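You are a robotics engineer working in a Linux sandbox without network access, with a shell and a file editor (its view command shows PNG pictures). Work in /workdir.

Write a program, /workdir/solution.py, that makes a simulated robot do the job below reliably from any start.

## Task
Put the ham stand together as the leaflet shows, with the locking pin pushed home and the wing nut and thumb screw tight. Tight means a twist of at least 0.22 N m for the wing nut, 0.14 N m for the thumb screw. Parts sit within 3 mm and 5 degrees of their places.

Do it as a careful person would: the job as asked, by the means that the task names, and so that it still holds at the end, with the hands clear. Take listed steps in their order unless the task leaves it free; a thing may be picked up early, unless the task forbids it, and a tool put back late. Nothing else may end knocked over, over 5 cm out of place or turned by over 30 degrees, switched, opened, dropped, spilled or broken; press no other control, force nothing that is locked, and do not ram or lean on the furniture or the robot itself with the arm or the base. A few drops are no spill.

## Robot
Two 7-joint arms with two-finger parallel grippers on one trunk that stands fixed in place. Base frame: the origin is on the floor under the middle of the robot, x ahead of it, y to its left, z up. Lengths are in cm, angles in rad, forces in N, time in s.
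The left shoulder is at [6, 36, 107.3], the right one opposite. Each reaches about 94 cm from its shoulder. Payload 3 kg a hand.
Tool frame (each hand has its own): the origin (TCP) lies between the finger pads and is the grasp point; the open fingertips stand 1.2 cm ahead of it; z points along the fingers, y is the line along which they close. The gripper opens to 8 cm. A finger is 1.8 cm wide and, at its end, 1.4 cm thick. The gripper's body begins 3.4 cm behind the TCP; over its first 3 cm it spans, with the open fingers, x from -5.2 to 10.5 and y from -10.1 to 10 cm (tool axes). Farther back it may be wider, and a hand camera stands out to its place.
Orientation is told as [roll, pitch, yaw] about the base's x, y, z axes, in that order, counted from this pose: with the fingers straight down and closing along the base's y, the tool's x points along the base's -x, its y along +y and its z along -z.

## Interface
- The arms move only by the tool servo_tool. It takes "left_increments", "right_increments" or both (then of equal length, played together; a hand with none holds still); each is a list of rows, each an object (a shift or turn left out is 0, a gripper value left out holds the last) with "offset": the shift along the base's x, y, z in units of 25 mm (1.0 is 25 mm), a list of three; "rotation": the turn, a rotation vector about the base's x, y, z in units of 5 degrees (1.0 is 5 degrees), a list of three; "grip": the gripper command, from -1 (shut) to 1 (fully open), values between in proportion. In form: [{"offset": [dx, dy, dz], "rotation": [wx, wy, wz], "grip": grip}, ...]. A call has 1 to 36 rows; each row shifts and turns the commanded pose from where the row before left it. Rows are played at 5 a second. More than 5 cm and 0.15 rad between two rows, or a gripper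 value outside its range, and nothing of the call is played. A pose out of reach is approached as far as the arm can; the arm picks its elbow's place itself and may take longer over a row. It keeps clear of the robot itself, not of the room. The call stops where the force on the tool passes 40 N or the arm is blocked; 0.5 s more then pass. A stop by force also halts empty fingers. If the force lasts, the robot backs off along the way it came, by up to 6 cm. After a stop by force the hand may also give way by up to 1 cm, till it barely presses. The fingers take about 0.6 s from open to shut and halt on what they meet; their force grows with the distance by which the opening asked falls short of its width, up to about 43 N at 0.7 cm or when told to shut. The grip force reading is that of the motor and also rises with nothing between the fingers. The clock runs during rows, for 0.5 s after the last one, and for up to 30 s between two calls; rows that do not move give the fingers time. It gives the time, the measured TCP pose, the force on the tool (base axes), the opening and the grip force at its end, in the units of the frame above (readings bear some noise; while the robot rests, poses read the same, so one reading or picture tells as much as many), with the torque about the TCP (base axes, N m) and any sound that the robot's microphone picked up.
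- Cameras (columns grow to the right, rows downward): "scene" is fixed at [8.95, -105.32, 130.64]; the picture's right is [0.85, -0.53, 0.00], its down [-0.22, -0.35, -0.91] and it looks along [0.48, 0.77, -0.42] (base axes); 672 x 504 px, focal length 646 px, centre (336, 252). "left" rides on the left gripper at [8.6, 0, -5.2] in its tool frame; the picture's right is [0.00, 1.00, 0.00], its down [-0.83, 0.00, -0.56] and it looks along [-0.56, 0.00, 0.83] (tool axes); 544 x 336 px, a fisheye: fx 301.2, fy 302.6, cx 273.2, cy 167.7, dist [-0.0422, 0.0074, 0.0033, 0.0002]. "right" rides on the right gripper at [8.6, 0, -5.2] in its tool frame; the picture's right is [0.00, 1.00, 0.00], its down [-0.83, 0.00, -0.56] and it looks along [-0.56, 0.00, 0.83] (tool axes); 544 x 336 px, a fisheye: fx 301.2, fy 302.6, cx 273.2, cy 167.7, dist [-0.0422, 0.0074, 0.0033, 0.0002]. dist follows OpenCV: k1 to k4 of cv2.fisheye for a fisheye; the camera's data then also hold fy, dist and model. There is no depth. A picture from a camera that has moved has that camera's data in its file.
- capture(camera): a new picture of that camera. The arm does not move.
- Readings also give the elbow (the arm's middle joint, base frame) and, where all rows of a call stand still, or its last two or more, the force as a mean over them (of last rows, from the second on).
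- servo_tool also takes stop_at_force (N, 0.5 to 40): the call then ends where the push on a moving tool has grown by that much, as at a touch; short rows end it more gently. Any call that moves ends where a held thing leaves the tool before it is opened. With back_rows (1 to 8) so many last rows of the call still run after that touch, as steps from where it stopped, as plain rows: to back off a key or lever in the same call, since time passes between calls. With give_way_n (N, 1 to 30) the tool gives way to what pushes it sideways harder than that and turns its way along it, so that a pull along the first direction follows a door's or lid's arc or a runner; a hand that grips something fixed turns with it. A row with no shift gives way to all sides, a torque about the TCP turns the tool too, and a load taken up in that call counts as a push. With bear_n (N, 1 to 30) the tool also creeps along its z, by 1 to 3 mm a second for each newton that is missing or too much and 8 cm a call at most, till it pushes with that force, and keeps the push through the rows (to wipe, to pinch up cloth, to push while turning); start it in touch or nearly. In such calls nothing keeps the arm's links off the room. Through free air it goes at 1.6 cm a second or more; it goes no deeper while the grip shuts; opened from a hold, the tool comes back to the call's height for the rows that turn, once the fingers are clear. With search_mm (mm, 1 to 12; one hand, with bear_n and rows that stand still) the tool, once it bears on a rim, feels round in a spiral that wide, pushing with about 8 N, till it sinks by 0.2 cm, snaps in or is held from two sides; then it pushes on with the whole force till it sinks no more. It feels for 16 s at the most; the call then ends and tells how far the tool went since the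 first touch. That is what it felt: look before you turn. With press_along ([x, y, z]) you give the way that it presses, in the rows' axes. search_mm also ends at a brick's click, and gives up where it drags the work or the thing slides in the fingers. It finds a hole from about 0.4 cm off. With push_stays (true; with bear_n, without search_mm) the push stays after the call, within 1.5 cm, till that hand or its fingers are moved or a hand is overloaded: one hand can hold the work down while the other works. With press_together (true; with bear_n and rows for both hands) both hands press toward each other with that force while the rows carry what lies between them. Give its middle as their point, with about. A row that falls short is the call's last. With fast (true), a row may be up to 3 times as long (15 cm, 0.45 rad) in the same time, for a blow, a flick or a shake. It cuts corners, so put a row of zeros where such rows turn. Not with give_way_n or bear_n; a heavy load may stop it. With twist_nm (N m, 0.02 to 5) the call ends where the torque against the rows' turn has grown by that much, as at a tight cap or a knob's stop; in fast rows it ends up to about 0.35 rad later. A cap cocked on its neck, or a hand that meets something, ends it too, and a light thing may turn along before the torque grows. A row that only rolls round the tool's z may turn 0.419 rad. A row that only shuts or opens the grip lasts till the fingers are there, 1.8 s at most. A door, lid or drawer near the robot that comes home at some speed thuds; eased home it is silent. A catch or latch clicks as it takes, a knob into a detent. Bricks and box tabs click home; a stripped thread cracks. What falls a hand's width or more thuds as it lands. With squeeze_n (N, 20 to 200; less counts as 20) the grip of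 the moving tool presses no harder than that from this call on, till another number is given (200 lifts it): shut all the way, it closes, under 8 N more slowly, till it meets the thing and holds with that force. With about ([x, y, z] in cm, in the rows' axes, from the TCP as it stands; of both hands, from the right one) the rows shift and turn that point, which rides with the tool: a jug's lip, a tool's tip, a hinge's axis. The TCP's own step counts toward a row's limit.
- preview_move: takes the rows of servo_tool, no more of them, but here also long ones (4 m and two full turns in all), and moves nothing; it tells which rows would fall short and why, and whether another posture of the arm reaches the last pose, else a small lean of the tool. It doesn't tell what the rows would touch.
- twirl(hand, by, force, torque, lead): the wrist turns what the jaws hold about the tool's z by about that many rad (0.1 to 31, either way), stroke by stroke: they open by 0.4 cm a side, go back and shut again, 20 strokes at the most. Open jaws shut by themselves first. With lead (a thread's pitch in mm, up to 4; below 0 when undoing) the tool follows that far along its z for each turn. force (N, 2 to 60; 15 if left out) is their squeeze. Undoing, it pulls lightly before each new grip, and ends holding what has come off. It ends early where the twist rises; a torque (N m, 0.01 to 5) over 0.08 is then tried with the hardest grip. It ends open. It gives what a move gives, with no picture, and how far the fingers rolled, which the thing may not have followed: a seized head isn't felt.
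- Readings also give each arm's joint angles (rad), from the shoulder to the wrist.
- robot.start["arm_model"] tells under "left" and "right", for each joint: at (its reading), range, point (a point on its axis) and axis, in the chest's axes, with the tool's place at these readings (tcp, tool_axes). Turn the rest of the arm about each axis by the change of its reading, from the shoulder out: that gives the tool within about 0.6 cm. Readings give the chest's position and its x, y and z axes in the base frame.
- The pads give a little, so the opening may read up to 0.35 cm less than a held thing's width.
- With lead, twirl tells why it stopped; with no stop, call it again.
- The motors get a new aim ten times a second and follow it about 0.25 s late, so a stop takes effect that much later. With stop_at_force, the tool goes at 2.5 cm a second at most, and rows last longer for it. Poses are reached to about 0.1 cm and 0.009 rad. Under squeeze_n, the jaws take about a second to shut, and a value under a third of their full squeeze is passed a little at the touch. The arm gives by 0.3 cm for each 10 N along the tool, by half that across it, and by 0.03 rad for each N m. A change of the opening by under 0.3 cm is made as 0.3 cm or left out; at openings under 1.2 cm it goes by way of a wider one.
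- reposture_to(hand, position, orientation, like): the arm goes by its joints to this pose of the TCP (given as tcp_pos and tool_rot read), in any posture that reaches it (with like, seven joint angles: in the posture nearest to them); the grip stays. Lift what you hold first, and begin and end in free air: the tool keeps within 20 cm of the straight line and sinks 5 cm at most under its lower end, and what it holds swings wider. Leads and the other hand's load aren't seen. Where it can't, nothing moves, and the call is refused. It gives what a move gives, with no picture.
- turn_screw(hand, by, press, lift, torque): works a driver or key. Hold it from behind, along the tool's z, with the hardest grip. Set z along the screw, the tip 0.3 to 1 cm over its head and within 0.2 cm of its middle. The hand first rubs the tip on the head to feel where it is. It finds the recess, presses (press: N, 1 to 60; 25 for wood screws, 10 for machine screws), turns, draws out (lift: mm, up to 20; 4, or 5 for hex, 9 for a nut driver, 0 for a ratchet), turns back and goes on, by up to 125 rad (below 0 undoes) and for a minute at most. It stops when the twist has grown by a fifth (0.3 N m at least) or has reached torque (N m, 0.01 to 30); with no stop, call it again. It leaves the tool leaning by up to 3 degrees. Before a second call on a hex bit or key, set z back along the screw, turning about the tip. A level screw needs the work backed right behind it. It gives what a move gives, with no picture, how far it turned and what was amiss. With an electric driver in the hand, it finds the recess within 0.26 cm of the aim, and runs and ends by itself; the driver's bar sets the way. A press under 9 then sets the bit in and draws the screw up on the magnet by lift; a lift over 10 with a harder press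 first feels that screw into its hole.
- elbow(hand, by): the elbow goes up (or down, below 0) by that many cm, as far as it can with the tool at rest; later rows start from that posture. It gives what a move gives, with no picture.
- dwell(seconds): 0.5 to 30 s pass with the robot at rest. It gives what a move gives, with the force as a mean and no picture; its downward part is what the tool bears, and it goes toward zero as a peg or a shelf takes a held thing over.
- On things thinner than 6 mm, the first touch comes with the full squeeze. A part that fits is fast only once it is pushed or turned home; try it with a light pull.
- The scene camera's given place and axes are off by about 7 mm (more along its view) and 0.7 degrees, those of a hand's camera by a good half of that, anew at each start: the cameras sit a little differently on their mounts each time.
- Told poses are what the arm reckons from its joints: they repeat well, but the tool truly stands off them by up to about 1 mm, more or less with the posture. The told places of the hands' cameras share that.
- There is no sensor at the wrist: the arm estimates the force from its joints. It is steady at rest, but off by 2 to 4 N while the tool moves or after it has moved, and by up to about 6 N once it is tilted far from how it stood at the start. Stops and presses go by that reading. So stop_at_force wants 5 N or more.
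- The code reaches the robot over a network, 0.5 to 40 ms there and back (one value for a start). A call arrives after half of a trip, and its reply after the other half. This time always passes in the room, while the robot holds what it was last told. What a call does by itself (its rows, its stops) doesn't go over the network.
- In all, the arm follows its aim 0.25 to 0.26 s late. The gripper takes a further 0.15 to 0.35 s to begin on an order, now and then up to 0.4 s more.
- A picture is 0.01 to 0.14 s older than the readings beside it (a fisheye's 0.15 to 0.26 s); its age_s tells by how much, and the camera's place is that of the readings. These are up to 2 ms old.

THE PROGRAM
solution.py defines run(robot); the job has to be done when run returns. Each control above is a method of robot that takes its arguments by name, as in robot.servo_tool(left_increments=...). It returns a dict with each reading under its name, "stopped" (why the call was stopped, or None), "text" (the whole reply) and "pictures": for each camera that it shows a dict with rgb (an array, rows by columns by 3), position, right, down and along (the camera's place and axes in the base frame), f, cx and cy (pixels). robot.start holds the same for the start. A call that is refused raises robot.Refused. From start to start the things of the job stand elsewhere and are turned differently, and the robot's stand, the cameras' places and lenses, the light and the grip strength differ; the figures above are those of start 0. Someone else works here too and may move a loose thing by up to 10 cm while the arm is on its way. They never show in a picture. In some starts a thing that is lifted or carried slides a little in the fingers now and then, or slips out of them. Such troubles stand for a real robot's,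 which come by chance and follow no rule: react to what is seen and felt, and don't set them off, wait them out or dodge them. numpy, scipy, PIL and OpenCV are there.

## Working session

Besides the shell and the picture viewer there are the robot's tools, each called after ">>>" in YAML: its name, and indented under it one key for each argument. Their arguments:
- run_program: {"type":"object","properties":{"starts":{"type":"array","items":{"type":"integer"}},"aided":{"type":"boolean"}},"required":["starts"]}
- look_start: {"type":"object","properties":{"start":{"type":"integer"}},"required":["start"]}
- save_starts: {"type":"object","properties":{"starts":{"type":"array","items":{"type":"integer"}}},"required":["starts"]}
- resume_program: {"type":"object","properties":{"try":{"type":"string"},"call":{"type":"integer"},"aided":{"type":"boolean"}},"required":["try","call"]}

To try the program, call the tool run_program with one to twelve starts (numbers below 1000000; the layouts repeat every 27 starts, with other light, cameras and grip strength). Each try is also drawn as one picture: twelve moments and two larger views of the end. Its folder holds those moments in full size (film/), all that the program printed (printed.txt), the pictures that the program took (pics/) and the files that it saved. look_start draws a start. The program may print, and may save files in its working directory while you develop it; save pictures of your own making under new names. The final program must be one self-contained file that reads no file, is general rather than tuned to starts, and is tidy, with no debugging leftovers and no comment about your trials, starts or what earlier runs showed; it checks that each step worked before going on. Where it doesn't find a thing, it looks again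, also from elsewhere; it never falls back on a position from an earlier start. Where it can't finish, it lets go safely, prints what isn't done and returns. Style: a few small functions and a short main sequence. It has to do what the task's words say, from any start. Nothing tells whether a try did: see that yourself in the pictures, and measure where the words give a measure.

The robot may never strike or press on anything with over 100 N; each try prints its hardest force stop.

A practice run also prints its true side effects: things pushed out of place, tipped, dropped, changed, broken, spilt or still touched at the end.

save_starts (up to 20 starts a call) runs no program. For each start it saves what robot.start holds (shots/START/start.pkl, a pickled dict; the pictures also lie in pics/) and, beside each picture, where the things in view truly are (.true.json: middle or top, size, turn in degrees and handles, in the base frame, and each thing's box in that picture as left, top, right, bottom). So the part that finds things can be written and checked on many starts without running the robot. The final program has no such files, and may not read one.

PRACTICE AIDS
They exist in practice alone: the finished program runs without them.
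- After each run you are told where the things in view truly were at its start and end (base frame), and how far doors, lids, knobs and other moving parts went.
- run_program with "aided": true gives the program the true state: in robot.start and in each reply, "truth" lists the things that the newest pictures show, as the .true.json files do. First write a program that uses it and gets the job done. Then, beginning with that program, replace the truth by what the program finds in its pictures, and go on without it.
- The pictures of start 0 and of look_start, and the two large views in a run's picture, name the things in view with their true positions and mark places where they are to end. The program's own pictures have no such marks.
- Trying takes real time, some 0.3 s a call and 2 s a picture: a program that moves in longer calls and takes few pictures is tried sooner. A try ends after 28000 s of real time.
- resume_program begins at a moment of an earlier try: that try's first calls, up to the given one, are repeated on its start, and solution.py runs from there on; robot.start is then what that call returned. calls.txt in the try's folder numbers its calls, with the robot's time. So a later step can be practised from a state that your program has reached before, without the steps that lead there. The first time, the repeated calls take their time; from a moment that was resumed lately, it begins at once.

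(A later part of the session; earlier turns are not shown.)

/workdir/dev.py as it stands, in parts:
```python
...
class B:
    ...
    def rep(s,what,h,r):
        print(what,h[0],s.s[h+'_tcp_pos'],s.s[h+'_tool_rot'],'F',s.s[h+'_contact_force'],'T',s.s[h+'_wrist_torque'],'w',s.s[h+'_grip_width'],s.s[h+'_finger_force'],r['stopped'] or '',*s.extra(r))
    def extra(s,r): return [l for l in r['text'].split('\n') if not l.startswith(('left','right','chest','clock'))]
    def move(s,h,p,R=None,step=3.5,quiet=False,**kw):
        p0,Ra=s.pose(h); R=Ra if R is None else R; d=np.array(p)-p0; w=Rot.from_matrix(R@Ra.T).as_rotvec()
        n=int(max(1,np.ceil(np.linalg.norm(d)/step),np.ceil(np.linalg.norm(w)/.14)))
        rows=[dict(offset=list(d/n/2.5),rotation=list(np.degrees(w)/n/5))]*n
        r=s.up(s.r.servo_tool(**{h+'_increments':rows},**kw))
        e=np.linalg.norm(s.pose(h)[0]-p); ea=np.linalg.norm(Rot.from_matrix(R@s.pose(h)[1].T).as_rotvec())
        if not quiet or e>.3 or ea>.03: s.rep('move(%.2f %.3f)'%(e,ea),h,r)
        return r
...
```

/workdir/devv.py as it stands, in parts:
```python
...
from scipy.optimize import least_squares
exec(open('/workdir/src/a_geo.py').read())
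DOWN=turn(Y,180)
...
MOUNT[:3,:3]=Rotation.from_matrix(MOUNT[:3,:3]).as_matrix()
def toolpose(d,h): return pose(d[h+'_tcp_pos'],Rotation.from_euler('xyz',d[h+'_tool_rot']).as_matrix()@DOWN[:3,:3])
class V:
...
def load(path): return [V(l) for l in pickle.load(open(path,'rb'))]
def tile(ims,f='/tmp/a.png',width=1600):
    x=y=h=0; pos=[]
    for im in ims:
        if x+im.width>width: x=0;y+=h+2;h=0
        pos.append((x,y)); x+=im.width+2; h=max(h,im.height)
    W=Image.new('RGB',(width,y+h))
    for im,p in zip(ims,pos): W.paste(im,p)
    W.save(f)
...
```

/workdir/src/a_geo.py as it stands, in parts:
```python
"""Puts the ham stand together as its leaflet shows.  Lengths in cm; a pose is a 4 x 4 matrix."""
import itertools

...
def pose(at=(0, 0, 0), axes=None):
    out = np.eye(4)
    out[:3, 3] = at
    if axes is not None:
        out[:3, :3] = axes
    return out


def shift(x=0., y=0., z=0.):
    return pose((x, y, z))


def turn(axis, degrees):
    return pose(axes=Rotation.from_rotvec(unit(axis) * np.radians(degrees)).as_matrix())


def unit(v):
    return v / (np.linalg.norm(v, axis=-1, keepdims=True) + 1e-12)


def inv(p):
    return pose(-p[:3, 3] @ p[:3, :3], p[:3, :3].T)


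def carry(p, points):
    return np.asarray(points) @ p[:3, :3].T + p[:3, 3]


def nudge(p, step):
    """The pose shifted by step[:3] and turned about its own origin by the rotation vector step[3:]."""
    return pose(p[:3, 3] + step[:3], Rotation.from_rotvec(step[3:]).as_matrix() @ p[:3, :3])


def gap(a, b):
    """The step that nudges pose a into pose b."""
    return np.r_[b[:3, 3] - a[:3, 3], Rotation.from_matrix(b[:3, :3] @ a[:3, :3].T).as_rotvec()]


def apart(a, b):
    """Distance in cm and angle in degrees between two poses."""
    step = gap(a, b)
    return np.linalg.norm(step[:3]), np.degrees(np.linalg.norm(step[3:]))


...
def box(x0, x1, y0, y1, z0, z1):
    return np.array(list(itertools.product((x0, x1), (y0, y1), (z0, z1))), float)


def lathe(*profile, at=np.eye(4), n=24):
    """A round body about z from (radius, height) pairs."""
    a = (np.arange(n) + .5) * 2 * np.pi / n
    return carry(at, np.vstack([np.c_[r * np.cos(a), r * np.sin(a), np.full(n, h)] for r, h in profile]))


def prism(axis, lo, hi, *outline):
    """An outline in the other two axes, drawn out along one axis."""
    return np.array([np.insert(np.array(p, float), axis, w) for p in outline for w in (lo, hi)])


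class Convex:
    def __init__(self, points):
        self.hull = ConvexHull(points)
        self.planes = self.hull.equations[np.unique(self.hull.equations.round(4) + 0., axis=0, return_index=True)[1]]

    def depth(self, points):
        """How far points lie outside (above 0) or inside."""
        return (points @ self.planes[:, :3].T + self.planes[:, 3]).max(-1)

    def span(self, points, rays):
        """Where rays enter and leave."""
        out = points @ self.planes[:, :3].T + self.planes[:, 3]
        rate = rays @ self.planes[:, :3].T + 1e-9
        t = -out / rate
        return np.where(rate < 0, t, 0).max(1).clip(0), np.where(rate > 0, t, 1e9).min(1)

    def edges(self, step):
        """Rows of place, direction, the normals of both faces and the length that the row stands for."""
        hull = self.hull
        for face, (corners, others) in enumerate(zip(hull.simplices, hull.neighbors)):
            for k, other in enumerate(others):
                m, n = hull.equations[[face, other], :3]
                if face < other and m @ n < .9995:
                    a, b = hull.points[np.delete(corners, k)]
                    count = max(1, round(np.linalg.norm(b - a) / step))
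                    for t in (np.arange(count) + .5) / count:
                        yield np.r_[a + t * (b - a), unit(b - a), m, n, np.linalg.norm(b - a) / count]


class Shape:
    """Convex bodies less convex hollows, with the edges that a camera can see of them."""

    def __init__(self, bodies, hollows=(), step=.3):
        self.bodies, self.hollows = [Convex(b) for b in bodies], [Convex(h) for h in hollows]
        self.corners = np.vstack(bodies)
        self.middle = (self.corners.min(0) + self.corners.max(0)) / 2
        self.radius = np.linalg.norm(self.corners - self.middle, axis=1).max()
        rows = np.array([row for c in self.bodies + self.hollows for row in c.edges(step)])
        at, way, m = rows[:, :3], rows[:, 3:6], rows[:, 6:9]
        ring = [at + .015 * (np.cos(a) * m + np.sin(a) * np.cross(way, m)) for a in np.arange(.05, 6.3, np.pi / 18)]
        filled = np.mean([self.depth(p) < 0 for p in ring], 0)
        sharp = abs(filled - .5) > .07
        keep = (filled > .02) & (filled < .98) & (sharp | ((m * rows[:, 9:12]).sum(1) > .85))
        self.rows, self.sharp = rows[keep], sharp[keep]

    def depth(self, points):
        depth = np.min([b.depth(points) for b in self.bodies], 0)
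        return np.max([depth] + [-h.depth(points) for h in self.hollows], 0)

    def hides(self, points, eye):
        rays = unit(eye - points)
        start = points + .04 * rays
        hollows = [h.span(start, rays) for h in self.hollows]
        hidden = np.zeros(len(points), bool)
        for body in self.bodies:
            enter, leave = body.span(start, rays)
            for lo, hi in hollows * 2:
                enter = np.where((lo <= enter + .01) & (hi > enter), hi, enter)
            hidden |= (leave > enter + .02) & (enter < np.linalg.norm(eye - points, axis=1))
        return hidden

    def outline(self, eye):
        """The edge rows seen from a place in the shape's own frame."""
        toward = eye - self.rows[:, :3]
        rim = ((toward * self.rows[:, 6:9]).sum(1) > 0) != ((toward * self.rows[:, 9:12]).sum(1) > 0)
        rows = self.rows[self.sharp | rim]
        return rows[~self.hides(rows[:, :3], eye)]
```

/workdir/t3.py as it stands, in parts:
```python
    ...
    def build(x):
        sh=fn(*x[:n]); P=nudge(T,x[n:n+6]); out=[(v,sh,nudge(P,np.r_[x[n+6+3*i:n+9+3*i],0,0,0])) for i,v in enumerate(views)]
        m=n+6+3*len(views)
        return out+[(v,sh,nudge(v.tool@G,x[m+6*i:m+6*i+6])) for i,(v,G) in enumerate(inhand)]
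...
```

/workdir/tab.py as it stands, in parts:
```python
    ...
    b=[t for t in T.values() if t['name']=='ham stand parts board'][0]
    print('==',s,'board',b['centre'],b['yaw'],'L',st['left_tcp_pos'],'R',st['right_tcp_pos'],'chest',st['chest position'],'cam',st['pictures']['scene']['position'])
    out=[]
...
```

```bash
cd /workdir; cat > t4.py <<'E'
from devv import *
np.set_printoptions(precision=3,suppress=True,linewidth=200)
for s in range(0,12):
    d=pickle.load(open(f'shots/{s}/start.pkl','rb'))
    for h in('left','right'):
        p=d['pictures'][h]; C=pose(p['position'],np.array([p['right'],p['down'],p['along']]).T); M=inv(toolpose(d,h))@C
        print(s,h[0],M[:3,3],M[:3,2],p['f'],p['fy'],p['cx'],p['cy'],p['dist'],p['rgb'].shape,p['rgb'].mean((0,1)).round())
print(p.keys())
print(d['arm_model']['left']['range'])
L=load('runs/006_start0/log.pkl')
print([ (i,l.tag,l.state['left_grip_width']) for i,l in enumerate(L)])
E
python t4.py
```

```text
0 l [ 8.75  -0.058 -5.108] [-0.563 -0.002  0.827] 301.2 302.6 273.2 167.7 [-0.042  0.007  0.003  0.   ] (336, 544, 3) [121. 119. 111.]
0 r [ 8.69  0.01 -5.25] [-0.563 -0.002  0.826] 301.2 302.6 273.2 167.7 [-0.042  0.007  0.003  0.   ] (336, 544, 3) [103.  99.  91.]
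1 l [ 8.62 -0.05 -5.14] [-0.562 -0.001  0.827] 301.2 302.6 273.2 167.7 [-0.042  0.007  0.003  0.   ] (336, 544, 3) [114. 113. 105.]
1 r [ 8.7   0.   -5.23] [-0.562 -0.     0.827] 301.2 302.6 273.2 167.7 [-0.042  0.007  0.003  0.   ] (336, 544, 3) [115. 112. 102.]
2 l [ 8.73 -0.04 -5.12] [-0.563  0.001  0.826] 301.2 302.6 273.2 167.7 [-0.042  0.007  0.003  0.   ] (336, 544, 3) [141. 134. 119.]
2 r [ 8.68  -0.027 -5.24 ] [-0.563  0.002  0.826] 301.2 302.6 273.2 167.7 [-0.042  0.007  0.003  0.   ] (336, 544, 3) [115. 105.  87.]
3 l [ 8.63  0.06 -5.16] [-0.562 -0.001  0.827] 301.2 302.6 273.2 167.7 [-0.042  0.007  0.003  0.   ] (336, 544, 3) [104.  94.  81.]
3 r [ 8.64   0.033 -5.22 ] [-0.561  0.001  0.828] 301.2 302.6 273.2 167.7 [-0.042  0.007  0.003  0.   ] (336, 544, 3) [113. 103.  89.]
4 l [ 8.56 -0.01 -5.12] [-0.56  -0.001  0.828] 301.2 302.6 273.2 167.7 [-0.042  0.007  0.003  0.   ] (336, 544, 3) [133. 132. 115.]
4 r [ 8.61  -0.039 -5.25 ] [-0.56  -0.001  0.828] 301.2 302.6 273.2 167.7 [-0.042  0.007  0.003  0.   ] (336, 544, 3) [135. 129. 109.]
5 l [ 8.57   0.033 -5.1  ] [-0.562  0.002  0.827] 301.2 302.6 273.2 167.7 [-0.042  0.007  0.003  0.   ] (336, 544, 3) [140. 126. 101.]
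5 r [ 8.59  0.01 -5.23] [-0.562  0.001  0.827] 301.2 302.6 273.2 167.7 [-0.042  0.007  0.003  0.   ] (336, 544, 3) [129. 115.  90.]
6 l [ 8.59   0.    -5.123] [-0.564 -0.001  0.826] 301.2 302.6 273.2 167.7 [-0.042  0.007  0.003  0.   ] (336, 544, 3) [107.  97.  81.]
6 r [ 8.62  -0.027 -5.24 ] [-0.564 -0.     0.826] 301.2 302.6 273.2 167.7 [-0.042  0.007  0.003  0.   ] (336, 544, 3) [97. 91. 78.]
7 l [ 8.68  -0.02  -5.127] [-0.563 -0.001  0.827] 301.2 302.6 273.2 167.7 [-0.042  0.007  0.003  0.   ] (336, 544, 3) [122. 113.  98.]
7 r [ 8.71   0.007 -5.217] [-0.564 -0.001  0.826] 301.2 302.6 273.2 167.7 [-0.042  0.007  0.003  0.   ] (336, 544, 3) [124. 114.  99.]
8 l [ 8.59 -0.08 -5.13] [-0.561  0.     0.828] 301.2 302.6 273.2 167.7 [-0.042  0.007  0.003  0.   ] (336, 544, 3) [137. 118.  97.]
8 r [ 8.66  -0.054 -5.24 ] [-0.562  0.001  0.827] 301.2 302.6 273.2 167.7 [-0.042  0.007  0.003  0.   ] (336, 544, 3) [125. 121. 109.]
9 l [ 8.62   0.063 -5.11 ] [-0.561  0.001  0.828] 301.2 302.6 273.2 167.7 [-0.042  0.007  0.003  0.   ] (336, 544, 3) [120. 114.  98.]
9 r [ 8.591  0.023 -5.223] [-0.562  0.     0.827] 301.2 302.6 273.2 167.7 [-0.042  0.007  0.003  0.   ] (336, 544, 3) [121. 115. 101.]
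10 l [ 8.63   0.012 -5.133] [-0.563  0.002  0.826] 301.2 302.6 273.2 167.7 [-0.042  0.007  0.003  0.   ] (336, 544, 3) [135. 125. 111.]
10 r [ 8.61 -0.03 -5.23] [-0.562  0.     0.827] 301.2 302.6 273.2 167.7 [-0.042  0.007  0.003  0.   ] (336, 544, 3) [122. 110.  94.]
11 l [ 8.71  0.03 -5.13] [-0.562 -0.001  0.827] 301.2 302.6 273.2 167.7 [-0.042  0.007  0.003  0.   ] (336, 544, 3) [124. 105.  86.]
11 r [ 8.64   0.053 -5.25 ] [-0.562 -0.     0.827] 301.2 302.6 273.2 167.7 [-0.042  0.007  0.003  0.   ] (336, 544, 3) [114.  99.  81.]
dict_keys(['position', 'right', 'down', 'along', 'f', 'cx', 'cy', 'fy', 'dist', 'model', 'age_s', 'rgb'])
[[-2.86234, 2.86234], [-1.72788, 1.72788], [-2.86234, 2.86234], [0.10472, 3.03687], [-2.86234, 2.86234], [-0.57596, 3.12414], [-3.64774, 2.07694]]
[(0, 'base', 8.0), (1, 'base', 8.0), (2, 'base', 8.0), (3, 'base', 8.0), (4, 'base', 8.0), (5, 'base', 8.0), (6, 'base', 8.0), (7, 'base', 8.0), (8, 'empty', 8.0), (9, 'block pre', 8.0), (10, 'block held', 1.12), (11, 'block', 0.0), (12, 'block', 0.0), (13, 'block', 0.0), (14, 'spike pre', 4.48), (15, 'spike held', 2.32), (16, 'spike', 2.3), (17, 'spike', 2.3), (18, 'screw pre', 4.98), (19, 'screw held', 2.87), (20, 'screw', 2.87), (21, 'screw', 2.87), (22, 'washer pre', 4.46), (23, 'washer held', 2.39), (24, 'washer', 2.39), (25, 'washer', 2.39), (26, 'pin pre', 4.54), (27, 'pin held', 2.91), (28, 'pin', 0.0), (29, 'pin', 0.0), (30, 'pin', 0.0), (31, 'upright pre', 6.02), (32, 'upright held', 0.0), (33, 'upright', 0.0), (34, 'upright', 0.0), (35, 'upright', 0.0), (36, 'over socket', 0.0), (37, 'socket', 0.0)]
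```

```bash
cd /workdir
python - <<'E'
s=open('src/a_geo.py').read()
s=s.replace('''class Convex:
''','''def skin(corners, step):
    """Points spread over the surface of a convex body."""
    hull = ConvexHull(corners)
    points = [hull.points[hull.vertices]]
    for triangle in hull.points[hull.simplices]:
        n = int(np.ptp(triangle, axis=0).max() / step * 2) + 1
        points.append(np.array([(i, j, n - i - j) for i in range(n + 1) for j in range(n + 1 - i)]) @ triangle / n)
    points = np.vstack(points)
    return points[np.unique(np.floor(points / step), axis=0, return_index=True)[1]]


class Convex:
''')
s=s.replace('''def inv(p):
    return pose(-p[:3, 3] @ p[:3, :3], p[:3, :3].T)
''','''def inv(p):
    return np.linalg.inv(p)
''')
s=s.replace('''def carry(p, points):
    return np.asarray(points) @ p[:3, :3].T + p[:3, 3]
''','''def carry(p, points):
    """Points given in the frame of a pose, or of each of many poses, in the outer frame."""
    at = p[..., :3, 3]
    return np.asarray(points) @ np.swapaxes(p[..., :3, :3], -1, -2) + (at if p.ndim == 2 else at[..., None, :])
''')
s=s.replace('''        self.middle = (self.corners.min(0) + self.corners.max(0)) / 2
''','''        self.low, self.high = self.corners.min(0), self.corners.max(0)
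        self.middle = (self.low + self.high) / 2
''')
open('src/a_geo.py','w').write(s)
E
cat > src/b_parts.py <<'E'


# ---------------------------------------------------------------- the hand

HAND = [np.vstack([box(-1.9, 1.9, -10.2, 10.2, -3.5, -3.4), box(-3.1, 3.1, -10.2, 10.2, -10, -7.5)]),
        box(-5.4, -3, -1.5, 1.5, -8.6, -4.8), box(7.3, 11, -1.5, 1.5, -8.4, -4.7),
        prism(1, -1.2, 1.2, (3, -10.3), (3, -8.3), (8, -6.3), (8, -8.3))]
FINGER = [box(-.9, .9, 0, 1.4, -.45, 1.25), prism(0, -1, 1, (.3, -.45), (1.4, -.45), (2.6, -2.2), (2.6, -3.4), (.8, -3.4))]
HAND_SKIN = np.vstack([skin(body, 1.2) for body in HAND])
FINGER_SKIN = np.vstack([skin(body, .5) for body in FINGER])


def fingers(width):
    return [turn(Z, side) @ shift(y=width / 2) for side in (0, 180)]


def hand_points(width):
    return np.vstack([HAND_SKIN] + [carry(finger, FINGER_SKIN) for finger in fingers(width)])


# ---------------------------------------------------------------- the parts

ROUND = 12
SLACK = .8


class Kind(Shape):
    """A part that goes home along its own -z by a stroke and looks alike after one of so many folds about z.

    A pinch is where the jaws can take it: a point, the line of closing, the width there and a cost.
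    """

    def __init__(self, bodies, hollows=(), fold=1, stroke=0., pinches=(), step=.2):
        super().__init__(bodies, hollows, step)
        self.fold, self.stroke = fold, stroke
        self.turns = np.array([turn(Z, 360 * k / fold) for k in range(fold)])
        self.skin = np.vstack([skin(body, .8) for body in bodies])
        inside = np.mgrid[tuple(slice(lo + .05, hi, .15) for lo, hi in zip(self.low, self.high))].reshape(3, -1).T
        self.centre = inside[self.depth(inside) < 0].mean(0)
        self.grasps = [grasp for pinch in pinches for grasp in self.grasps_at(*pinch)]
        self.rests = list(self.resting_poses())

    def grasps_at(self, at, across, width, cost):
        """Tool poses all round a pinch at which the hand stays clear of the rest of the part."""
        points = hand_points(width + SLACK)
        for side, angle, lead in itertools.product((1, -1), range(0, 360, 15), (.4, .8)):
            ahead = turn(across, angle)[:3, :3] @ -Z
            tool = pose(at - lead * ahead, np.c_[np.cross(side * across, ahead), side * across, ahead])
            if (self.fold % 2 or side > 0) and self.depth(carry(tool, points)).min() > .1:
                yield Grasp(tool, width, cost + lead)

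    def resting_poses(self):
        """The different ways in which the part can lie on a level top."""
        hull, seen = Convex(self.corners), []
        for plane in hull.planes:
            down, height = plane[:3], -plane[3] - plane[:3] @ self.centre
            likes = self.turns[:, :3, :3] @ down if self.fold < ROUND else [unit(np.r_[0, -np.hypot(*down[:2]), down[2]])]
            if hull.depth(self.centre + height * down) < 1e-3 and all(np.max(likes @ other) < .97 for other in seen):
                seen.append(likes[0])
                lying = pose(axes=Rotation.align_vectors([-Z], [likes[0]])[0].as_matrix())
                yield shift(z=height) @ lying @ shift(*-self.centre)


Grasp = collections.namedtuple('Grasp', 'tool width cost')
RING = shift(3.03, 0, 3.75) @ turn(Y, 90)
WING = np.array([(.7, .3), (1.58, .51), (1.97, 1.41), (1.87, 2.26), (1.3, 2.26), (.7, 1.17)])


def tray(x, y, r, z):
    """A flat rectangle with rounded corners."""
    return np.vstack([lathe((r, z), at=shift(a * (x - r), b * (y - r)), n=16) for a in (1, -1) for b in (1, -1)])


BLOCK = Kind([prism(0, -3, 3, (-1.3, 0), (1.3, 0), (1.3, 1.06), (-.53, 4.5), (-1.3, 4.5)), box(-2.45, 2.45, -.7, .7, -1.7, 0)],
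             stroke=1.7, pinches=[((0, -.7, 3.7), X, 6, .3), ((0, -.5, 3), X, 6, 0), ((0, -.2, 1.8), X, 6, 0)])
SPIKE = Kind([lathe((.53, 0), (.53, 1.62)), lathe((1.2, 1.62), (1.2, 2.8), (.49, 3.13)), lathe((.49, 3.13), (.17, 4.6))],
             fold=ROUND, stroke=1.7, pinches=[((0, 0, 2.55), Y, 2.4, 0)], step=.15)
DISH = Kind([np.vstack([tray(5.5, 3.5, .8, z) for z in (0, 2)])], [np.vstack([tray(5.38, 3.38, .7, z) for z in (.12, 2.1)])],
            fold=2, stroke=.4, pinches=[((0, 0, 1.3), Y, 7, 0), ((3, 0, 1.3), Y, 7, .5), ((-3, 0, 1.3), Y, 7, .5)], step=.3)
UPRIGHT = Kind([box(-2.5, 2.5, -1.5, 1.5, 0, 20), prism(1, -1.5, 1.5, (2.5, 14.1), (7.2, 18.7), (7.2, 20), (2.5, 20)),
                lathe((.39, 20), (.39, 22.1), at=shift(-.6)), lathe((.22, 20), (.22, 21), at=shift(2))],
               [lathe((.5, -1.6), (.5, 1.6), at=shift(z=4.15) @ turn(X, 90))], stroke=6, step=.3,
               pinches=[((x, 0, z), Y, 3, 0) for x, z in ((1, 18.8), (-1, 18.8), (4, 18.8), (-1, 15), (-1, 11))]
               + [((0, 0, z), X, 5, 0) for z in (12.5, 9.5)] + [((0, 0, z), X, 5, 1) for z in (6, 2.5)])
PIN = Kind([lathe((.23, 0), (.44, .47), (.44, 5.44)), lathe((.83, 5.44), (.98, 6.15), (.98, 9.25), (.62, 9.7))],
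           fold=ROUND, stroke=5.5, pinches=[((0, 0, 6.9), Y, 1.96, 0)])
COLLAR = Kind([box(-4.75, 4.75, -1.5, 1.5, 0, .46), lathe((3.32, -1.1), (3.32, 1.1), at=RING, n=48), lathe((.96, 6.85), (.96, 7.9), at=shift(3.03))],
              [lathe((.45, -.1), (.45, .6), at=shift(-2.95)), lathe((.35, -.1), (.35, .6), at=shift(-.35)),
               lathe((3, -1.2), (3, 1.2), at=RING, n=48), lathe((.42, 6.3), (.42, 8), at=shift(3.03))],
              stroke=2.1, pinches=[((3.03, 0, 6.7), X, 2.2, 0), ((3.03, 3.1, 3.75), X, 2.2, .5), ((3.03, -3.1, 3.75), X, 2.2, .5)])
WASHER = Kind([lathe((1.23, 0), (1.23, .4))], [lathe((.44, -.1), (.44, .5))],
              fold=ROUND, stroke=1.7, pinches=[((0, 0, .5), Y, 2.46, 0)], step=.15)
NUT = Kind([lathe((.92, 0), (.72, 1.23))] + [prism(1, -.2, .2, *WING * (side, 1)) for side in (1, -1)], [lathe((.46, -.1), (.46, 1.3))],
           fold=2, stroke=1.3, pinches=[((0, 0, 1.6), X, 3.94, 0), ((0, 0, 1.3), X, 3.94, .1)], step=.12)
SCREW = Kind([lathe((.4, 0), (.4, 2.37)), lathe((.74, 2.37), (.74, 2.8)), lathe((1.47, 2.8), (1.47, 4.1), (1.39, 4.2))],
             fold=ROUND, stroke=2.4, pinches=[((0, 0, 3.55), Y, 2.9, 0)], step=.15)

BASE = Shape([box(-20, 20, -7.5, 7.5, 0, 2.78), box(-17.2, -9.8, -3.13, 3.13, 2.78, 7)],
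             [box(-16.1, -10.9, -1.55, 1.55, 1, 7.1), box(-5.65, 5.65, -3.7, 3.7, 2.48, 2.9),
              lathe((.5, -3.2), (.5, 3.2), at=shift(-13.5, 0, 5.15) @ turn(X, 90)), lathe((.6, .8), (.6, 2.9), at=shift(12.5))]
             + [box(9.97, 15.03, y - .75, y + .75, .8, 2.9) for y in (-4.7, 4.7)], step=.5)
BOARD = Shape([box(-17.5, 17.5, -12.5, 12.5, 0, 1.4), box(-16.1, -8.7, 5.85, 11.15, 1.4, 3.4),
               box(13.35, 15.65, 1.85, 4.15, 1.4, 2.2), box(13.35, 15.65, -4.65, -2.35, 1.4, 2.6),
               box(9.7, 10.45, -9.85, -6.15, 1.4, 2.2), box(11.15, 11.9, -9.85, -6.15, 1.4, 2.2),
               box(3.55, 6.45, -9.95, -9.15, 1.4, 3.2), box(4.35, 5.65, -3.25, -2.35, 1.4, 3.2)],
              [box(-14.98, -9.82, 6.92, 10.08, 1.4, 3.5)], step=.5)

# Name: kind, the part that takes it, and its place in that part's frame; in the leaflet's order.
LEAFLET = {
    'first block': (BLOCK, 'base', shift(12.5, -4.7, 2.78)),
    'second block': (BLOCK, 'base', shift(12.5, 4.7, 2.78) @ turn(Z, 180)),
    'spike': (SPIKE, 'base', shift(12.5, 0, 1.16)),
    'dish': (DISH, 'base', shift(0, 0, 2.48)),
    'upright': (UPRIGHT, 'base', shift(-13.5, 0, 1)),
    'pin': (PIN, 'base', shift(-13.5, 2.31, 5.15) @ turn(X, 90)),
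    'collar': (COLLAR, 'upright', shift(2.35, 0, 20)),
    'washer': (WASHER, 'upright', shift(-.6, 0, 20.46)),
    'wing nut': (NUT, 'upright', shift(-.6, 0, 20.86)),
    'thumb screw': (SCREW, 'collar', shift(3.03, 0, 5.53)),
}
E
sed -i 's/^import itertools$/import collections\nimport itertools/' src/a_geo.py
cat > t4.py <<'E'
import time,warnings; t=time.time()
exec(open('src/a_geo.py').read()+open('src/b_parts.py').read())
print(time.time()-t,len(HAND_SKIN),len(FINGER_SKIN))
np.set_printoptions(precision=2,suppress=True,linewidth=200)
for n,(k,_,_) in LEAFLET.items():
    print(n,len(k.rows),len(k.skin),len(k.grasps),k.centre)
    for r in k.rests: print('   up',r[2,:3],'tilt %.0f'%np.degrees(np.arccos(r[2,2].clip(-1,1))),'h %.2f'%carry(r,k.centre)[2])
E
python t4.py
```

```text
2.8405792713165283 601 166
first block 432 200 252 [-0.01 -0.24  1.38]
   up [1. 0. 0.] tilt 90 h 2.99
   up [0. 1. 0.] tilt 90 h 1.06
   up [0. 0. 1.] tilt 0 h 3.08
   up [ 0.   -0.88 -0.47] tilt 118 h 1.21
   up [-1.  0.  0.] tilt 90 h 3.01
second block 432 200 252 [-0.01 -0.24  1.38]
   up [1. 0. 0.] tilt 90 h 2.99
   up [0. 1. 0.] tilt 90 h 1.06
   up [0. 0. 1.] tilt 0 h 3.08
   up [ 0.   -0.88 -0.47] tilt 118 h 1.21
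   up [-1.  0.  0.] tilt 90 h 3.01
spike 1032 56 48 [0.01 0.01 2.13]
   up [0. 1. 0.] tilt 90 h 1.20
   up [ 0.    0.87 -0.49] tilt 120 h 1.37
   up [0. 0. 1.] tilt 0 h 2.13
   up [-0.  0. -1.] tilt 180 h 2.47
dish 566 324 114 [-0.42  0.01  0.44]
   up [1. 0. 0.] tilt 90 h 5.06
   up [0. 1. 0.] tilt 90 h 3.49
   up [0. 0. 1.] tilt 0 h 0.44
   up [-0.  0. -1.] tilt 180 h 1.56
upright 1040 693 335 [ 0.57 -0.02 11.14]
   up [1. 0. 0.] tilt 90 h 3.07
   up [0. 1. 0.] tilt 90 h 1.48
   up [0. 0. 1.] tilt 0 h 11.14
   up [ 0. -1.  0.] tilt 90 h 1.52
   up [-0.26  0.07 -0.96] tilt 164 h 10.36
   up [-0.97  0.    0.24] tilt 76 h 4.59
pin 1368 104 43 [0.   0.   6.58]
   up [0. 1. 0.] tilt 90 h 0.97
   up [0. 0. 1.] tilt 0 h 6.58
   up [-0.  0. -1.] tilt 180 h 3.12
collar 1855 280 164 [ 1.68 -0.01  2.41]
   up [ 0.74  0.   -0.68] tilt 133 h 3.42
   up [ 0.59  0.52 -0.62] tilt 128 h 3.36
   up [ 0.59 -0.52 -0.62] tilt 128 h 3.37
   up [ 0.48 -0.76 -0.44] tilt 116 h 3.39
   up [0.   0.83 0.55] tilt 57 h 2.57
   up [0. 0. 1.] tilt 0 h 2.41
   up [ 0.   -0.83  0.55] tilt 57 h 2.59
   up [-1.    0.   -0.09] tilt 95 h 2.87
washer 216 16 48 [-0.01 -0.01  0.2 ]
   up [0. 1. 0.] tilt 90 h 1.21
   up [0. 0. 1.] tilt 0 h 0.20
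   up [-0.  0. -1.] tilt 180 h 0.20
wing nut 724 48 96 [-0.    0.02  0.87]
   up [ 0.19  0.97 -0.16] tilt 99 h 0.79
   up [ 0.19 -0.97 -0.16] tilt 99 h 0.75
   up [ 0.    0.89 -0.45] tilt 117 h 0.82
   up [0. 0. 1.] tilt 0 h 0.87
   up [-0.  0. -1.] tilt 180 h 1.39
thumb screw 984 64 48 [0.   0.   3.19]
   up [0. 1. 0.] tilt 90 h 1.46
   up [0.   0.94 0.35] tilt 69 h 1.50
   up [0. 0. 1.] tilt 0 h 3.19
   up [-0.  0. -1.] tilt 180 h 1.01
```

```bash
cd /workdir; python - <<'E'
s=open('src/b_parts.py').read()
s=s.replace("self.centre = inside[self.depth(inside) < 0].mean(0)","self.centre = (self.turns[:, :3, :3] @ inside[self.depth(inside) < 0].mean(0)).mean(0)")
open('src/b_parts.py','w').write(s)
E
cat > src/c_arm.py <<'E'


# ---------------------------------------------------------------- the arms

class Trouble(Exception):
    """A step did not work."""


class Thing:
    """A shape and where it is."""

    def __init__(self, name, shape, at):
        self.name, self.shape, self.pose = name, shape, at

    @property
    def middle(self):
        return carry(self.pose, self.shape.middle)


def clearance(points, things, radii=0., far=3.):
    """For each set of points, or of balls, how far it stays from the things; no more than far is told."""
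    flat, radii = points.reshape(-1, 3), np.broadcast_to(radii, points.shape[:-1]).ravel()
    least, low, high = np.full(len(flat), far), points.min(-2), points.max(-2)
    reach = far + radii.max()
    for thing in things:
        corners = carry(thing.pose, thing.shape.corners)
        lo, hi = corners.min(0) - reach, corners.max(0) + reach
        near = np.flatnonzero(np.repeat(((high > lo) & (low < hi)).all(-1), points.shape[-2]))
        near = near[((flat[near] > lo) & (flat[near] < hi)).all(1)]
        if len(near):
            least[near] = np.minimum(least[near], thing.shape.depth(carry(inv(thing.pose), flat[near])) - radii[near])
    return least.reshape(points.shape[:-1]).min(-1)


class Chain:
    """The kinematics of one arm, for many postures at once."""
    RADII = np.array([6.5, 6, 6, 7.5, 6.5, 6.5, 7.5, 7.5, 7.5, 8])

    def __init__(self, start, side):
        model, chest = start['arm_model'][side], pose(start['chest position'], np.transpose(start['chest axes']))
        self.at, (self.low, self.high) = np.array(model['at']), np.transpose(model['range'])
        self.points, self.axes = carry(chest, model['point']), unit(np.array(model['axis']) @ chest[:3, :3].T)
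        self.tool = read_pose(start, side)
        self.low, self.high = self.low + (.2, .1, .2, .55, .2, .9, .12), self.high - .12

    def forward(self, q):
        """The tool's poses, and a point and the axis of each joint."""
        frame, points, axes = np.tile(np.eye(4), (len(q), 1, 1)), [], []
        for point, axis, angle in zip(self.points, self.axes, (q - self.at).T[..., None, None]):
            points.append(carry(frame, point[None])[:, 0])
            axes.append(frame[:, :3, :3] @ axis)
            spin = np.zeros((4, 4))
            spin[:3] = np.c_[np.cross(np.eye(3), axis), np.cross(point, axis)]
            frame = frame @ (np.eye(4) + np.sin(angle) * spin + (1 - np.cos(angle)) * (spin @ spin))
        return frame @ self.tool, np.stack(points, 1), np.stack(axes, 1)

    def seed(self, tools):
        """Elbow-up postures that point the arm at the tools and roll the hand like them."""
        way = tools[:, :3, 3] - 20 * tools[:, :3, 2] - self.points[0]
        q = np.tile([0, .4, 0, 1.7, 0, 1.5, 0], (len(tools), 1))
        q[:, 0] = np.arctan2(way[:, 1], way[:, 0]) * np.sign(self.axes[0, 2])
        now, _, axes = self.forward(q)
        spin = tools[:, :3, :3] @ np.swapaxes(now[:, :3, :3], 1, 2)
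        sine = (axes[:, 6] * np.cross(np.swapaxes(now[:, :3, :3], 1, 2), np.swapaxes(tools[:, :3, :3], 1, 2)).sum(1)).sum(1)
        cosine = np.trace(spin, axis1=1, axis2=2) - (now[:, :3, 2] * tools[:, :3, 2]).sum(1)
        middle = (self.low[6] + self.high[6]) / 2
        q[:, 6] = (np.arctan2(sine, cosine) - middle + np.pi) % (2 * np.pi) + middle - np.pi
        return q

    def solve(self, tools, q=None, pull=.1, rounds=16):
        """Postures that come nearest to the tool poses, and the strain in each: infinite where it falls short."""
        q = self.seed(tools) if q is None else np.array(np.broadcast_to(q, (len(tools), 7)))
        for left in range(rounds, -1, -1):
            now, points, axes = self.forward(q)
            miss = np.c_[(tools - now)[:, :3, 3] / 30, np.cross(now[:, :3, :3], tools[:, :3, :3], axis=1).sum(2) / 2]
            if left:
                rates = np.concatenate([np.cross(axes, now[:, None, :3, 3] - points) / 30, axes], 2)
                ease = -pull * (left > 4) * q * (0, 0, 1, 0, .5, 0, 0)
                wanted = miss - (ease[:, None] @ rates)[:, 0]
                rates = rates * np.where((q <= self.low) | (q >= self.high), .1 if left % 4 else 1, 1)[..., None]
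                step = ease + (rates @ np.linalg.solve(np.swapaxes(rates, 1, 2) @ rates + .003 * np.eye(6), wanted[..., None]))[..., 0]
                q = (q + step / np.maximum(1, abs(step).max(1, keepdims=True) / .4)).clip(self.low, self.high)
        room = np.minimum(q - self.low, self.high - q)
        strain = ((1 - room / .4).clip(0) ** 2).sum(1) + .3 * (q[:, 2] ** 2 + q[:, 4] ** 2)
        facing = (now[:, :3, :3] * tools[:, :3, :3]).sum((1, 2)) > 2
        return q, np.where((np.linalg.norm(miss, axis=1) < .003) & facing, strain, np.inf)

    def balls(self, q):
        """Where the balls lie that enclose the wrist and the forearm."""
        tool, points, axes = self.forward(q)
        elbow, wrist, across = points[:, 3], points[:, 5], axes[:, 5]
        return np.stack([tool[:, :3, 3] - back * tool[:, :3, 2] for back in (14, 19, 25)]
                        + [wrist, wrist + 6 * across, wrist - 6 * across]
                        + [wrist + t * (elbow - wrist) for t in (.25, .5, .75, 1)], 1)


def read_pose(reply, side):
    return pose(reply[side + '_tcp_pos'], Rotation.from_euler('xyz', reply[side + '_tool_rot']).as_matrix()) @ turn(Y, 180)


class Arm:
    """One arm: its latest readings, what it holds, and its moves."""

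    def __init__(self, robot, side):
        self.robot, self.side, self.chain = robot, side, Chain(robot.start, side)
        self.held = self.hold = None
        self.note(robot.start)
        lens = robot.start['pictures'][side]
        self.mount = inv(self.tool) @ pose(lens['position'], Rotation.from_matrix(np.c_[lens['right'], lens['down'], lens['along']]).as_matrix())

    def note(self, reply):
        side = self.side
        self.tool, self.joints = read_pose(reply, side), np.array(reply[side + '_joint angles'])
        self.width, self.force = reply[side + '_grip_width'], np.array(reply[side + '_contact_force'])
        if self.held:
            self.held.pose = self.tool @ self.hold
        return reply

    def play(self, rows, **options):
        return self.note(self.robot.servo_tool(**{self.side + '_increments': rows}, **options))

    def follow(self, poses, **options):
        """Takes the tool through poses that lie a row apart.  Tells why it was stopped, if it was."""
        for first in range(0, len(poses), 36):
            piece = list(poses[first:first + 36])
            steps = [gap(a, b) for a, b in zip([self.tool if first == 0 else poses[first - 1]] + piece, piece)]
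            stopped = self.play([dict(offset=list(s[:3] / 2.5), rotation=list(np.degrees(s[3:]) / 5)) for s in steps], **options)['stopped']
            if stopped:
                return stopped

    def move(self, to, step=2., **options):
        """A straight move."""
        return self.follow(between([self.tool, to], step), **options)

    def grip(self, width, **options):
        self.play([dict(grip=float(np.clip(width / 4 - 1, -1, 1))), {}], **options)

    def body(self):
        """This arm as a thing in the other one's way."""
        balls = carry(inv(self.tool), self.chain.balls(self.joints[None])[0])
        cube = lathe((.5, -1), (1.05, -.45), (1.05, .45), (.5, 1), n=8)
        bodies = HAND + [carry(finger, body) for finger in fingers(self.width) for body in FINGER]
        return Thing(self.side + ' arm', Solid(bodies + [at + r * cube for at, r in zip(balls, self.chain.RADII)]), self.tool)

    def room(self, q, things, tools=None, width=None):
        """The clearance of the arm, and of what it holds, in each of these postures."""
        points = hand_points(self.width if width is None else width)
        if self.held:
            points = np.vstack([points, carry(self.hold, self.held.shape.skin)])
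        tools = self.chain.forward(q)[0] if tools is None else tools
        return np.minimum(clearance(carry(tools, points), things), clearance(self.chain.balls(q), things, self.chain.RADII))

    def routes(self, to, end):
        """Ways to a posture, as lists of postures: the direct one, then higher ones, then any."""
        yield [self.joints, end]
        tops = [self.chain.solve(np.array([shift(z=z) @ at for z in (0, 4, 8, 14, 22, 30)]), q)[0]
                for at, q in ((self.tool, self.joints), (to, end))]
        for a, b in sorted(itertools.product(range(6), repeat=2), key=sum)[1:]:
            yield [self.joints] + [tops[0][a]] * (a > 0) + [tops[1][b]] * (b > 0) + [end]
        chance = np.random.default_rng(0)
        for _ in range(150):
            a, b = tops[0][chance.integers(6)], tops[1][chance.integers(6)]
            aside = (a + b) / 2 + chance.normal((0, -.4, 0, .3, 0, 0, 0), (.3, .3, .1, .3, .2, .3, .5))
            yield [self.joints, a, aside.clip(self.chain.low, self.chain.high), b, end]

    def route(self, to, end, things):
        """Tool poses along the first route that is clear."""
        ends = np.minimum(self.room(np.array([self.joints, end]), things), 1.5) - .15
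        for corners in self.routes(to, end):
            q = np.vstack([np.linspace(a, b, int(abs(b - a).max() / .04) + 2) for a, b in zip(corners, corners[1:])])
            along = np.r_[0, np.cumsum(abs(np.diff(q, axis=0)).max(1))]
            needed = np.minimum(np.minimum(ends[0] + 4 * along, ends[1] + 4 * (along[-1] - along)), 1.5)
            if all((self.room(q[k::4], things) >= needed[k::4]).all() for k in (2, 0, 1, 3) if k < len(q)):
                return q
        raise Trouble('the %s arm finds no free way' % self.side)

    def travel(self, to, things):
        """Goes to a pose round whatever is in the way."""
        for _ in range(3):
            (end,), (strain,) = self.chain.solve(to[None])
            if np.isinf(strain):
                raise Trouble('the %s arm cannot reach' % self.side)
            tools = self.chain.forward(self.route(to, end, things))[0]
            shares = np.linspace(0, 1, len(tools))[:, None]
            errors = gap(tools[0], self.tool) * (1 - shares) + gap(tools[-1], to) * shares
            stopped = self.follow(between([nudge(*pair) for pair in zip(tools, errors)], 3.), stop_at_force=None)
            if stopped:
                raise Trouble(stopped)
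            distance, angle = apart(self.tool, to)
            if distance < .4 and angle < 2:
                return
        raise Trouble('the %s arm falls short' % self.side)


def between(poses, step):
    """Poses along a path that lie evenly, at most step cm and 7 degrees apart; the first is left out."""
    steps = np.array([gap(a, b) for a, b in zip(poses, poses[1:])])
    along = np.r_[0, np.cumsum(np.maximum(np.linalg.norm(steps[:, :3], axis=1) / step, np.linalg.norm(steps[:, 3:], axis=1) / .12) + 1e-6)]
    places = np.interp(np.linspace(0, along[-1], int(along[-1]) + 2)[1:], along, np.arange(len(poses)))
    return [nudge(poses[k], steps[k] * (place - k)) for place in places for k in [min(int(place), len(steps) - 1)]]
E
python - <<'E'
s=open('/workdir/src/a_geo.py').read()
old=s[s.index('class Shape:'):s.index('    def hides(')]
new='''class Solid:
    """Convex bodies less convex hollows."""

    def __init__(self, bodies, hollows=()):
        self.bodies, self.hollows = [Convex(b) for b in bodies], [Convex(h) for h in hollows]
        self.corners = np.vstack(bodies)
        self.low, self.high = self.corners.min(0), self.corners.max(0)
        self.middle = (self.low + self.high) / 2
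        self.radius = np.linalg.norm(self.corners - self.middle, axis=1).max()

    def depth(self, points):
        depth = np.min([b.depth(points) for b in self.bodies], 0)
        return np.max([depth] + [-h.depth(points) for h in self.hollows], 0)

'''
s=s.replace(old,new)
s=s.replace('''    def outline(self, eye):''','''
class Shape(Solid):
    """A solid with the edges that a camera can see of it."""

    def __init__(self, bodies, hollows=(), step=.3):
        super().__init__(bodies, hollows)
        rows = np.array([row for c in self.bodies + self.hollows for row in c.edges(step)])
        at, way, m = rows[:, :3], rows[:, 3:6], rows[:, 6:9]
        ring = [at + .015 * (np.cos(a) * m + np.sin(a) * np.cross(way, m)) for a in np.arange(.05, 6.3, np.pi / 18)]
        filled = np.mean([self.depth(p) < 0 for p in ring], 0)
        sharp = abs(filled - .5) > .07
        keep = (filled > .02) & (filled < .98) & (sharp | ((m * rows[:, 9:12]).sum(1) > .85))
        self.rows, self.sharp = rows[keep], sharp[keep]

    def outline(self, eye):''')
open('/workdir/src/a_geo.py','w').write(s)
E
sed -i 's/, stop_at_force=None)/)/' src/c_arm.py
cat > t4.py <<'E'
import time,pickle; t=time.time()
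exec(''.join(open('src/%s.py'%f).read() for f in('a_geo','b_parts','c_arm')))
np.set_printoptions(precision=2,suppress=True,linewidth=200)
st=pickle.load(open('shots/0/start.pkl','rb'))
C={h:Chain(st,h) for h in('left','right')}
L=pickle.load(open('runs/007_start0/log.pkl','rb'))+pickle.load(open('runs/005_start0/log.pkl','rb'))
for l in L[::3]:
    h=l['hand'];s=l['state'];T=read_pose(s,h);q=np.array(s[h+'_joint angles'])
    F,P,A=C[h].forward(q[None]); qq,c=C[h].solve(T[None])
    print(h[0],np.array(apart(F[0],T)),P[0,3]-s[h+'_elbow'],q,qq[0],c)
rng=np.random.default_rng(0)
T=np.array([shift(*rng.uniform((50,-40,82),(90,50,110)))@turn(Z,rng.uniform(-90,90))@turn(Y,-rng.uniform(-20,90))@turn(Z,rng.uniform(0,360))@turn(Y,180) for _ in range(3000)])
for r in (10,16,24,60):
    t=time.time();q,c=C['left'].solve(T,rounds=r);print(r,time.time()-t,np.isfinite(c).mean(),np.median(c[np.isfinite(c)]))
E
python t4.py
```

```text
l [0.06 0.13] [-0.06  0.06  0.05] [-0.04  0.67  0.01  1.02 -0.01  1.62 -0.02] [-0.03  0.68 -0.    1.01 -0.    1.63 -0.03] [0.01]
l [0.05 0.14] [0.01 0.01 0.  ] [-0.18  0.02  0.34  2.37  1.38 -0.12 -1.27] [-0.34 -0.1   0.37  2.53  0.45  0.32 -0.41] [inf]
r [0.06 0.16] [-0.    0.01  0.02] [-0.62 -0.41  1.21  2.7  -0.36 -0.27  0.77] [ 1.49 -0.26 -0.93  2.49 -1.85  0.32  1.85] [2.81]
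r [0.05 0.16] [-0.    0.01  0.02] [-0.62 -0.41  1.21  2.7  -0.36 -0.27  0.77] [ 1.49 -0.26 -0.93  2.49 -1.85  0.32  1.85] [2.81]
l [0.08 0.16] [0.02 0.05 0.03] [ 0.85  0.38 -0.83  2.11  0.62  0.72 -1.18] [-0.    0.26  0.04  2.14  0.18  0.62 -0.89] [0.08]
l [0.1  0.09] [0.04 0.09 0.03] [ 0.76  0.71 -0.93  1.77  0.49  1.42 -0.37] [-0.02  0.47 -0.    1.79 -0.01  1.32 -0.02] [0.]
l [0.02 0.11] [-0.03  0.05 -0.01] [ 0.78  0.88 -0.78  1.42  0.63  1.29 -0.1 ] [0.21 0.7  0.01 1.45 0.04 1.17 0.21] [0.]
l [0.07 0.07] [ 0.05 -0.01  0.06] [ 1.03  0.66 -0.86  1.86  0.69  0.65 -0.17] [ 0.27  0.45 -0.03  1.9  -0.09  0.53  0.31] [0.23]
l [0.07 0.12] [-0.03 -0.   -0.  ] [ 0.62  0.8  -0.84  1.61  0.67  1.05 -0.41] [-0.04  0.59  0.    1.64  0.    0.91 -0.05] [0.]
l [0.02 0.13] [-0.06  0.06  0.05] [ 2.   -1.36 -1.69  2.61 -2.38  1.32  1.67] [-1.03  0.83  1.4   2.56 -2.22  0.96  1.96] [inf]
l [0.08 0.17] [-0.05 -0.02 -0.  ] [ 0.04  0.18  0.26  1.85 -0.23  1.32 -0.67] [ 0.31  0.17 -0.03  1.85 -0.18  1.32 -0.7 ] [0.01]
l [0.1  0.02] [ 0.02 -0.04 -0.01] [ 0.05 -0.13  0.25  2.42 -0.65  0.38 -2.11] [ 0.29 -0.13  0.01  2.41 -0.71  0.4  -2.07] [0.81]
r [0.08 0.13] [ 0.05  0.02 -0.01] [ 0.31  0.3   0.09  1.71 -0.19  1.34 -0.58] [ 0.42  0.3  -0.03  1.71 -0.16  1.34 -0.6 ] [0.01]
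r [0.06 0.14] [-0.02 -0.07  0.03] [ 1.87  1.07 -1.7   2.26  1.61  1.    2.07] [ 0.33 -0.01  0.06  2.36  0.25  0.32 -3.49] [inf]
r [0.04 0.2 ] [-0.    0.03  0.03] [ 1.85 -0.23 -2.33  1.93 -0.01  0.75 -0.51] [-0.56  0.16  0.04  1.92  0.23  0.76 -0.66] [0.02]
r [0.08 0.04] [-0.04  0.01 -0.01] [ 1.74 -0.25 -2.32  2.26  0.05  0.41 -0.66] [-0.65  0.17  0.09  2.24  0.41  0.45 -0.91] [0.51]
r [0.04 0.12] [-0.02  0.02  0.01] [ 2.4   0.79 -2.36  2.81  1.44  1.61 -2.27] [ 0.19 -0.55 -0.04  2.84  1.16  1.07 -2.15] [1.06]
r [0.03 0.12] [-0.02  0.02  0.01] [ 2.4   0.79 -2.36  2.81  1.44  1.61 -2.27] [ 0.19 -0.55 -0.04  2.84  1.16  1.08 -2.15] [1.06]
r [0.03 0.12] [-0.02  0.02  0.01] [ 2.4   0.79 -2.36  2.81  1.44  1.61 -2.27] [ 0.19 -0.55 -0.04  2.84  1.16  1.08 -2.15] [1.06]
10 0.09183406829833984 0.555 0.40586675586024334
16 0.15272045135498047 0.5993333333333334 0.47807779462173716
24 0.2524545192718506 0.6133333333333333 0.49976926641930686
60 0.4746108055114746 0.622 0.5143312753813118
```

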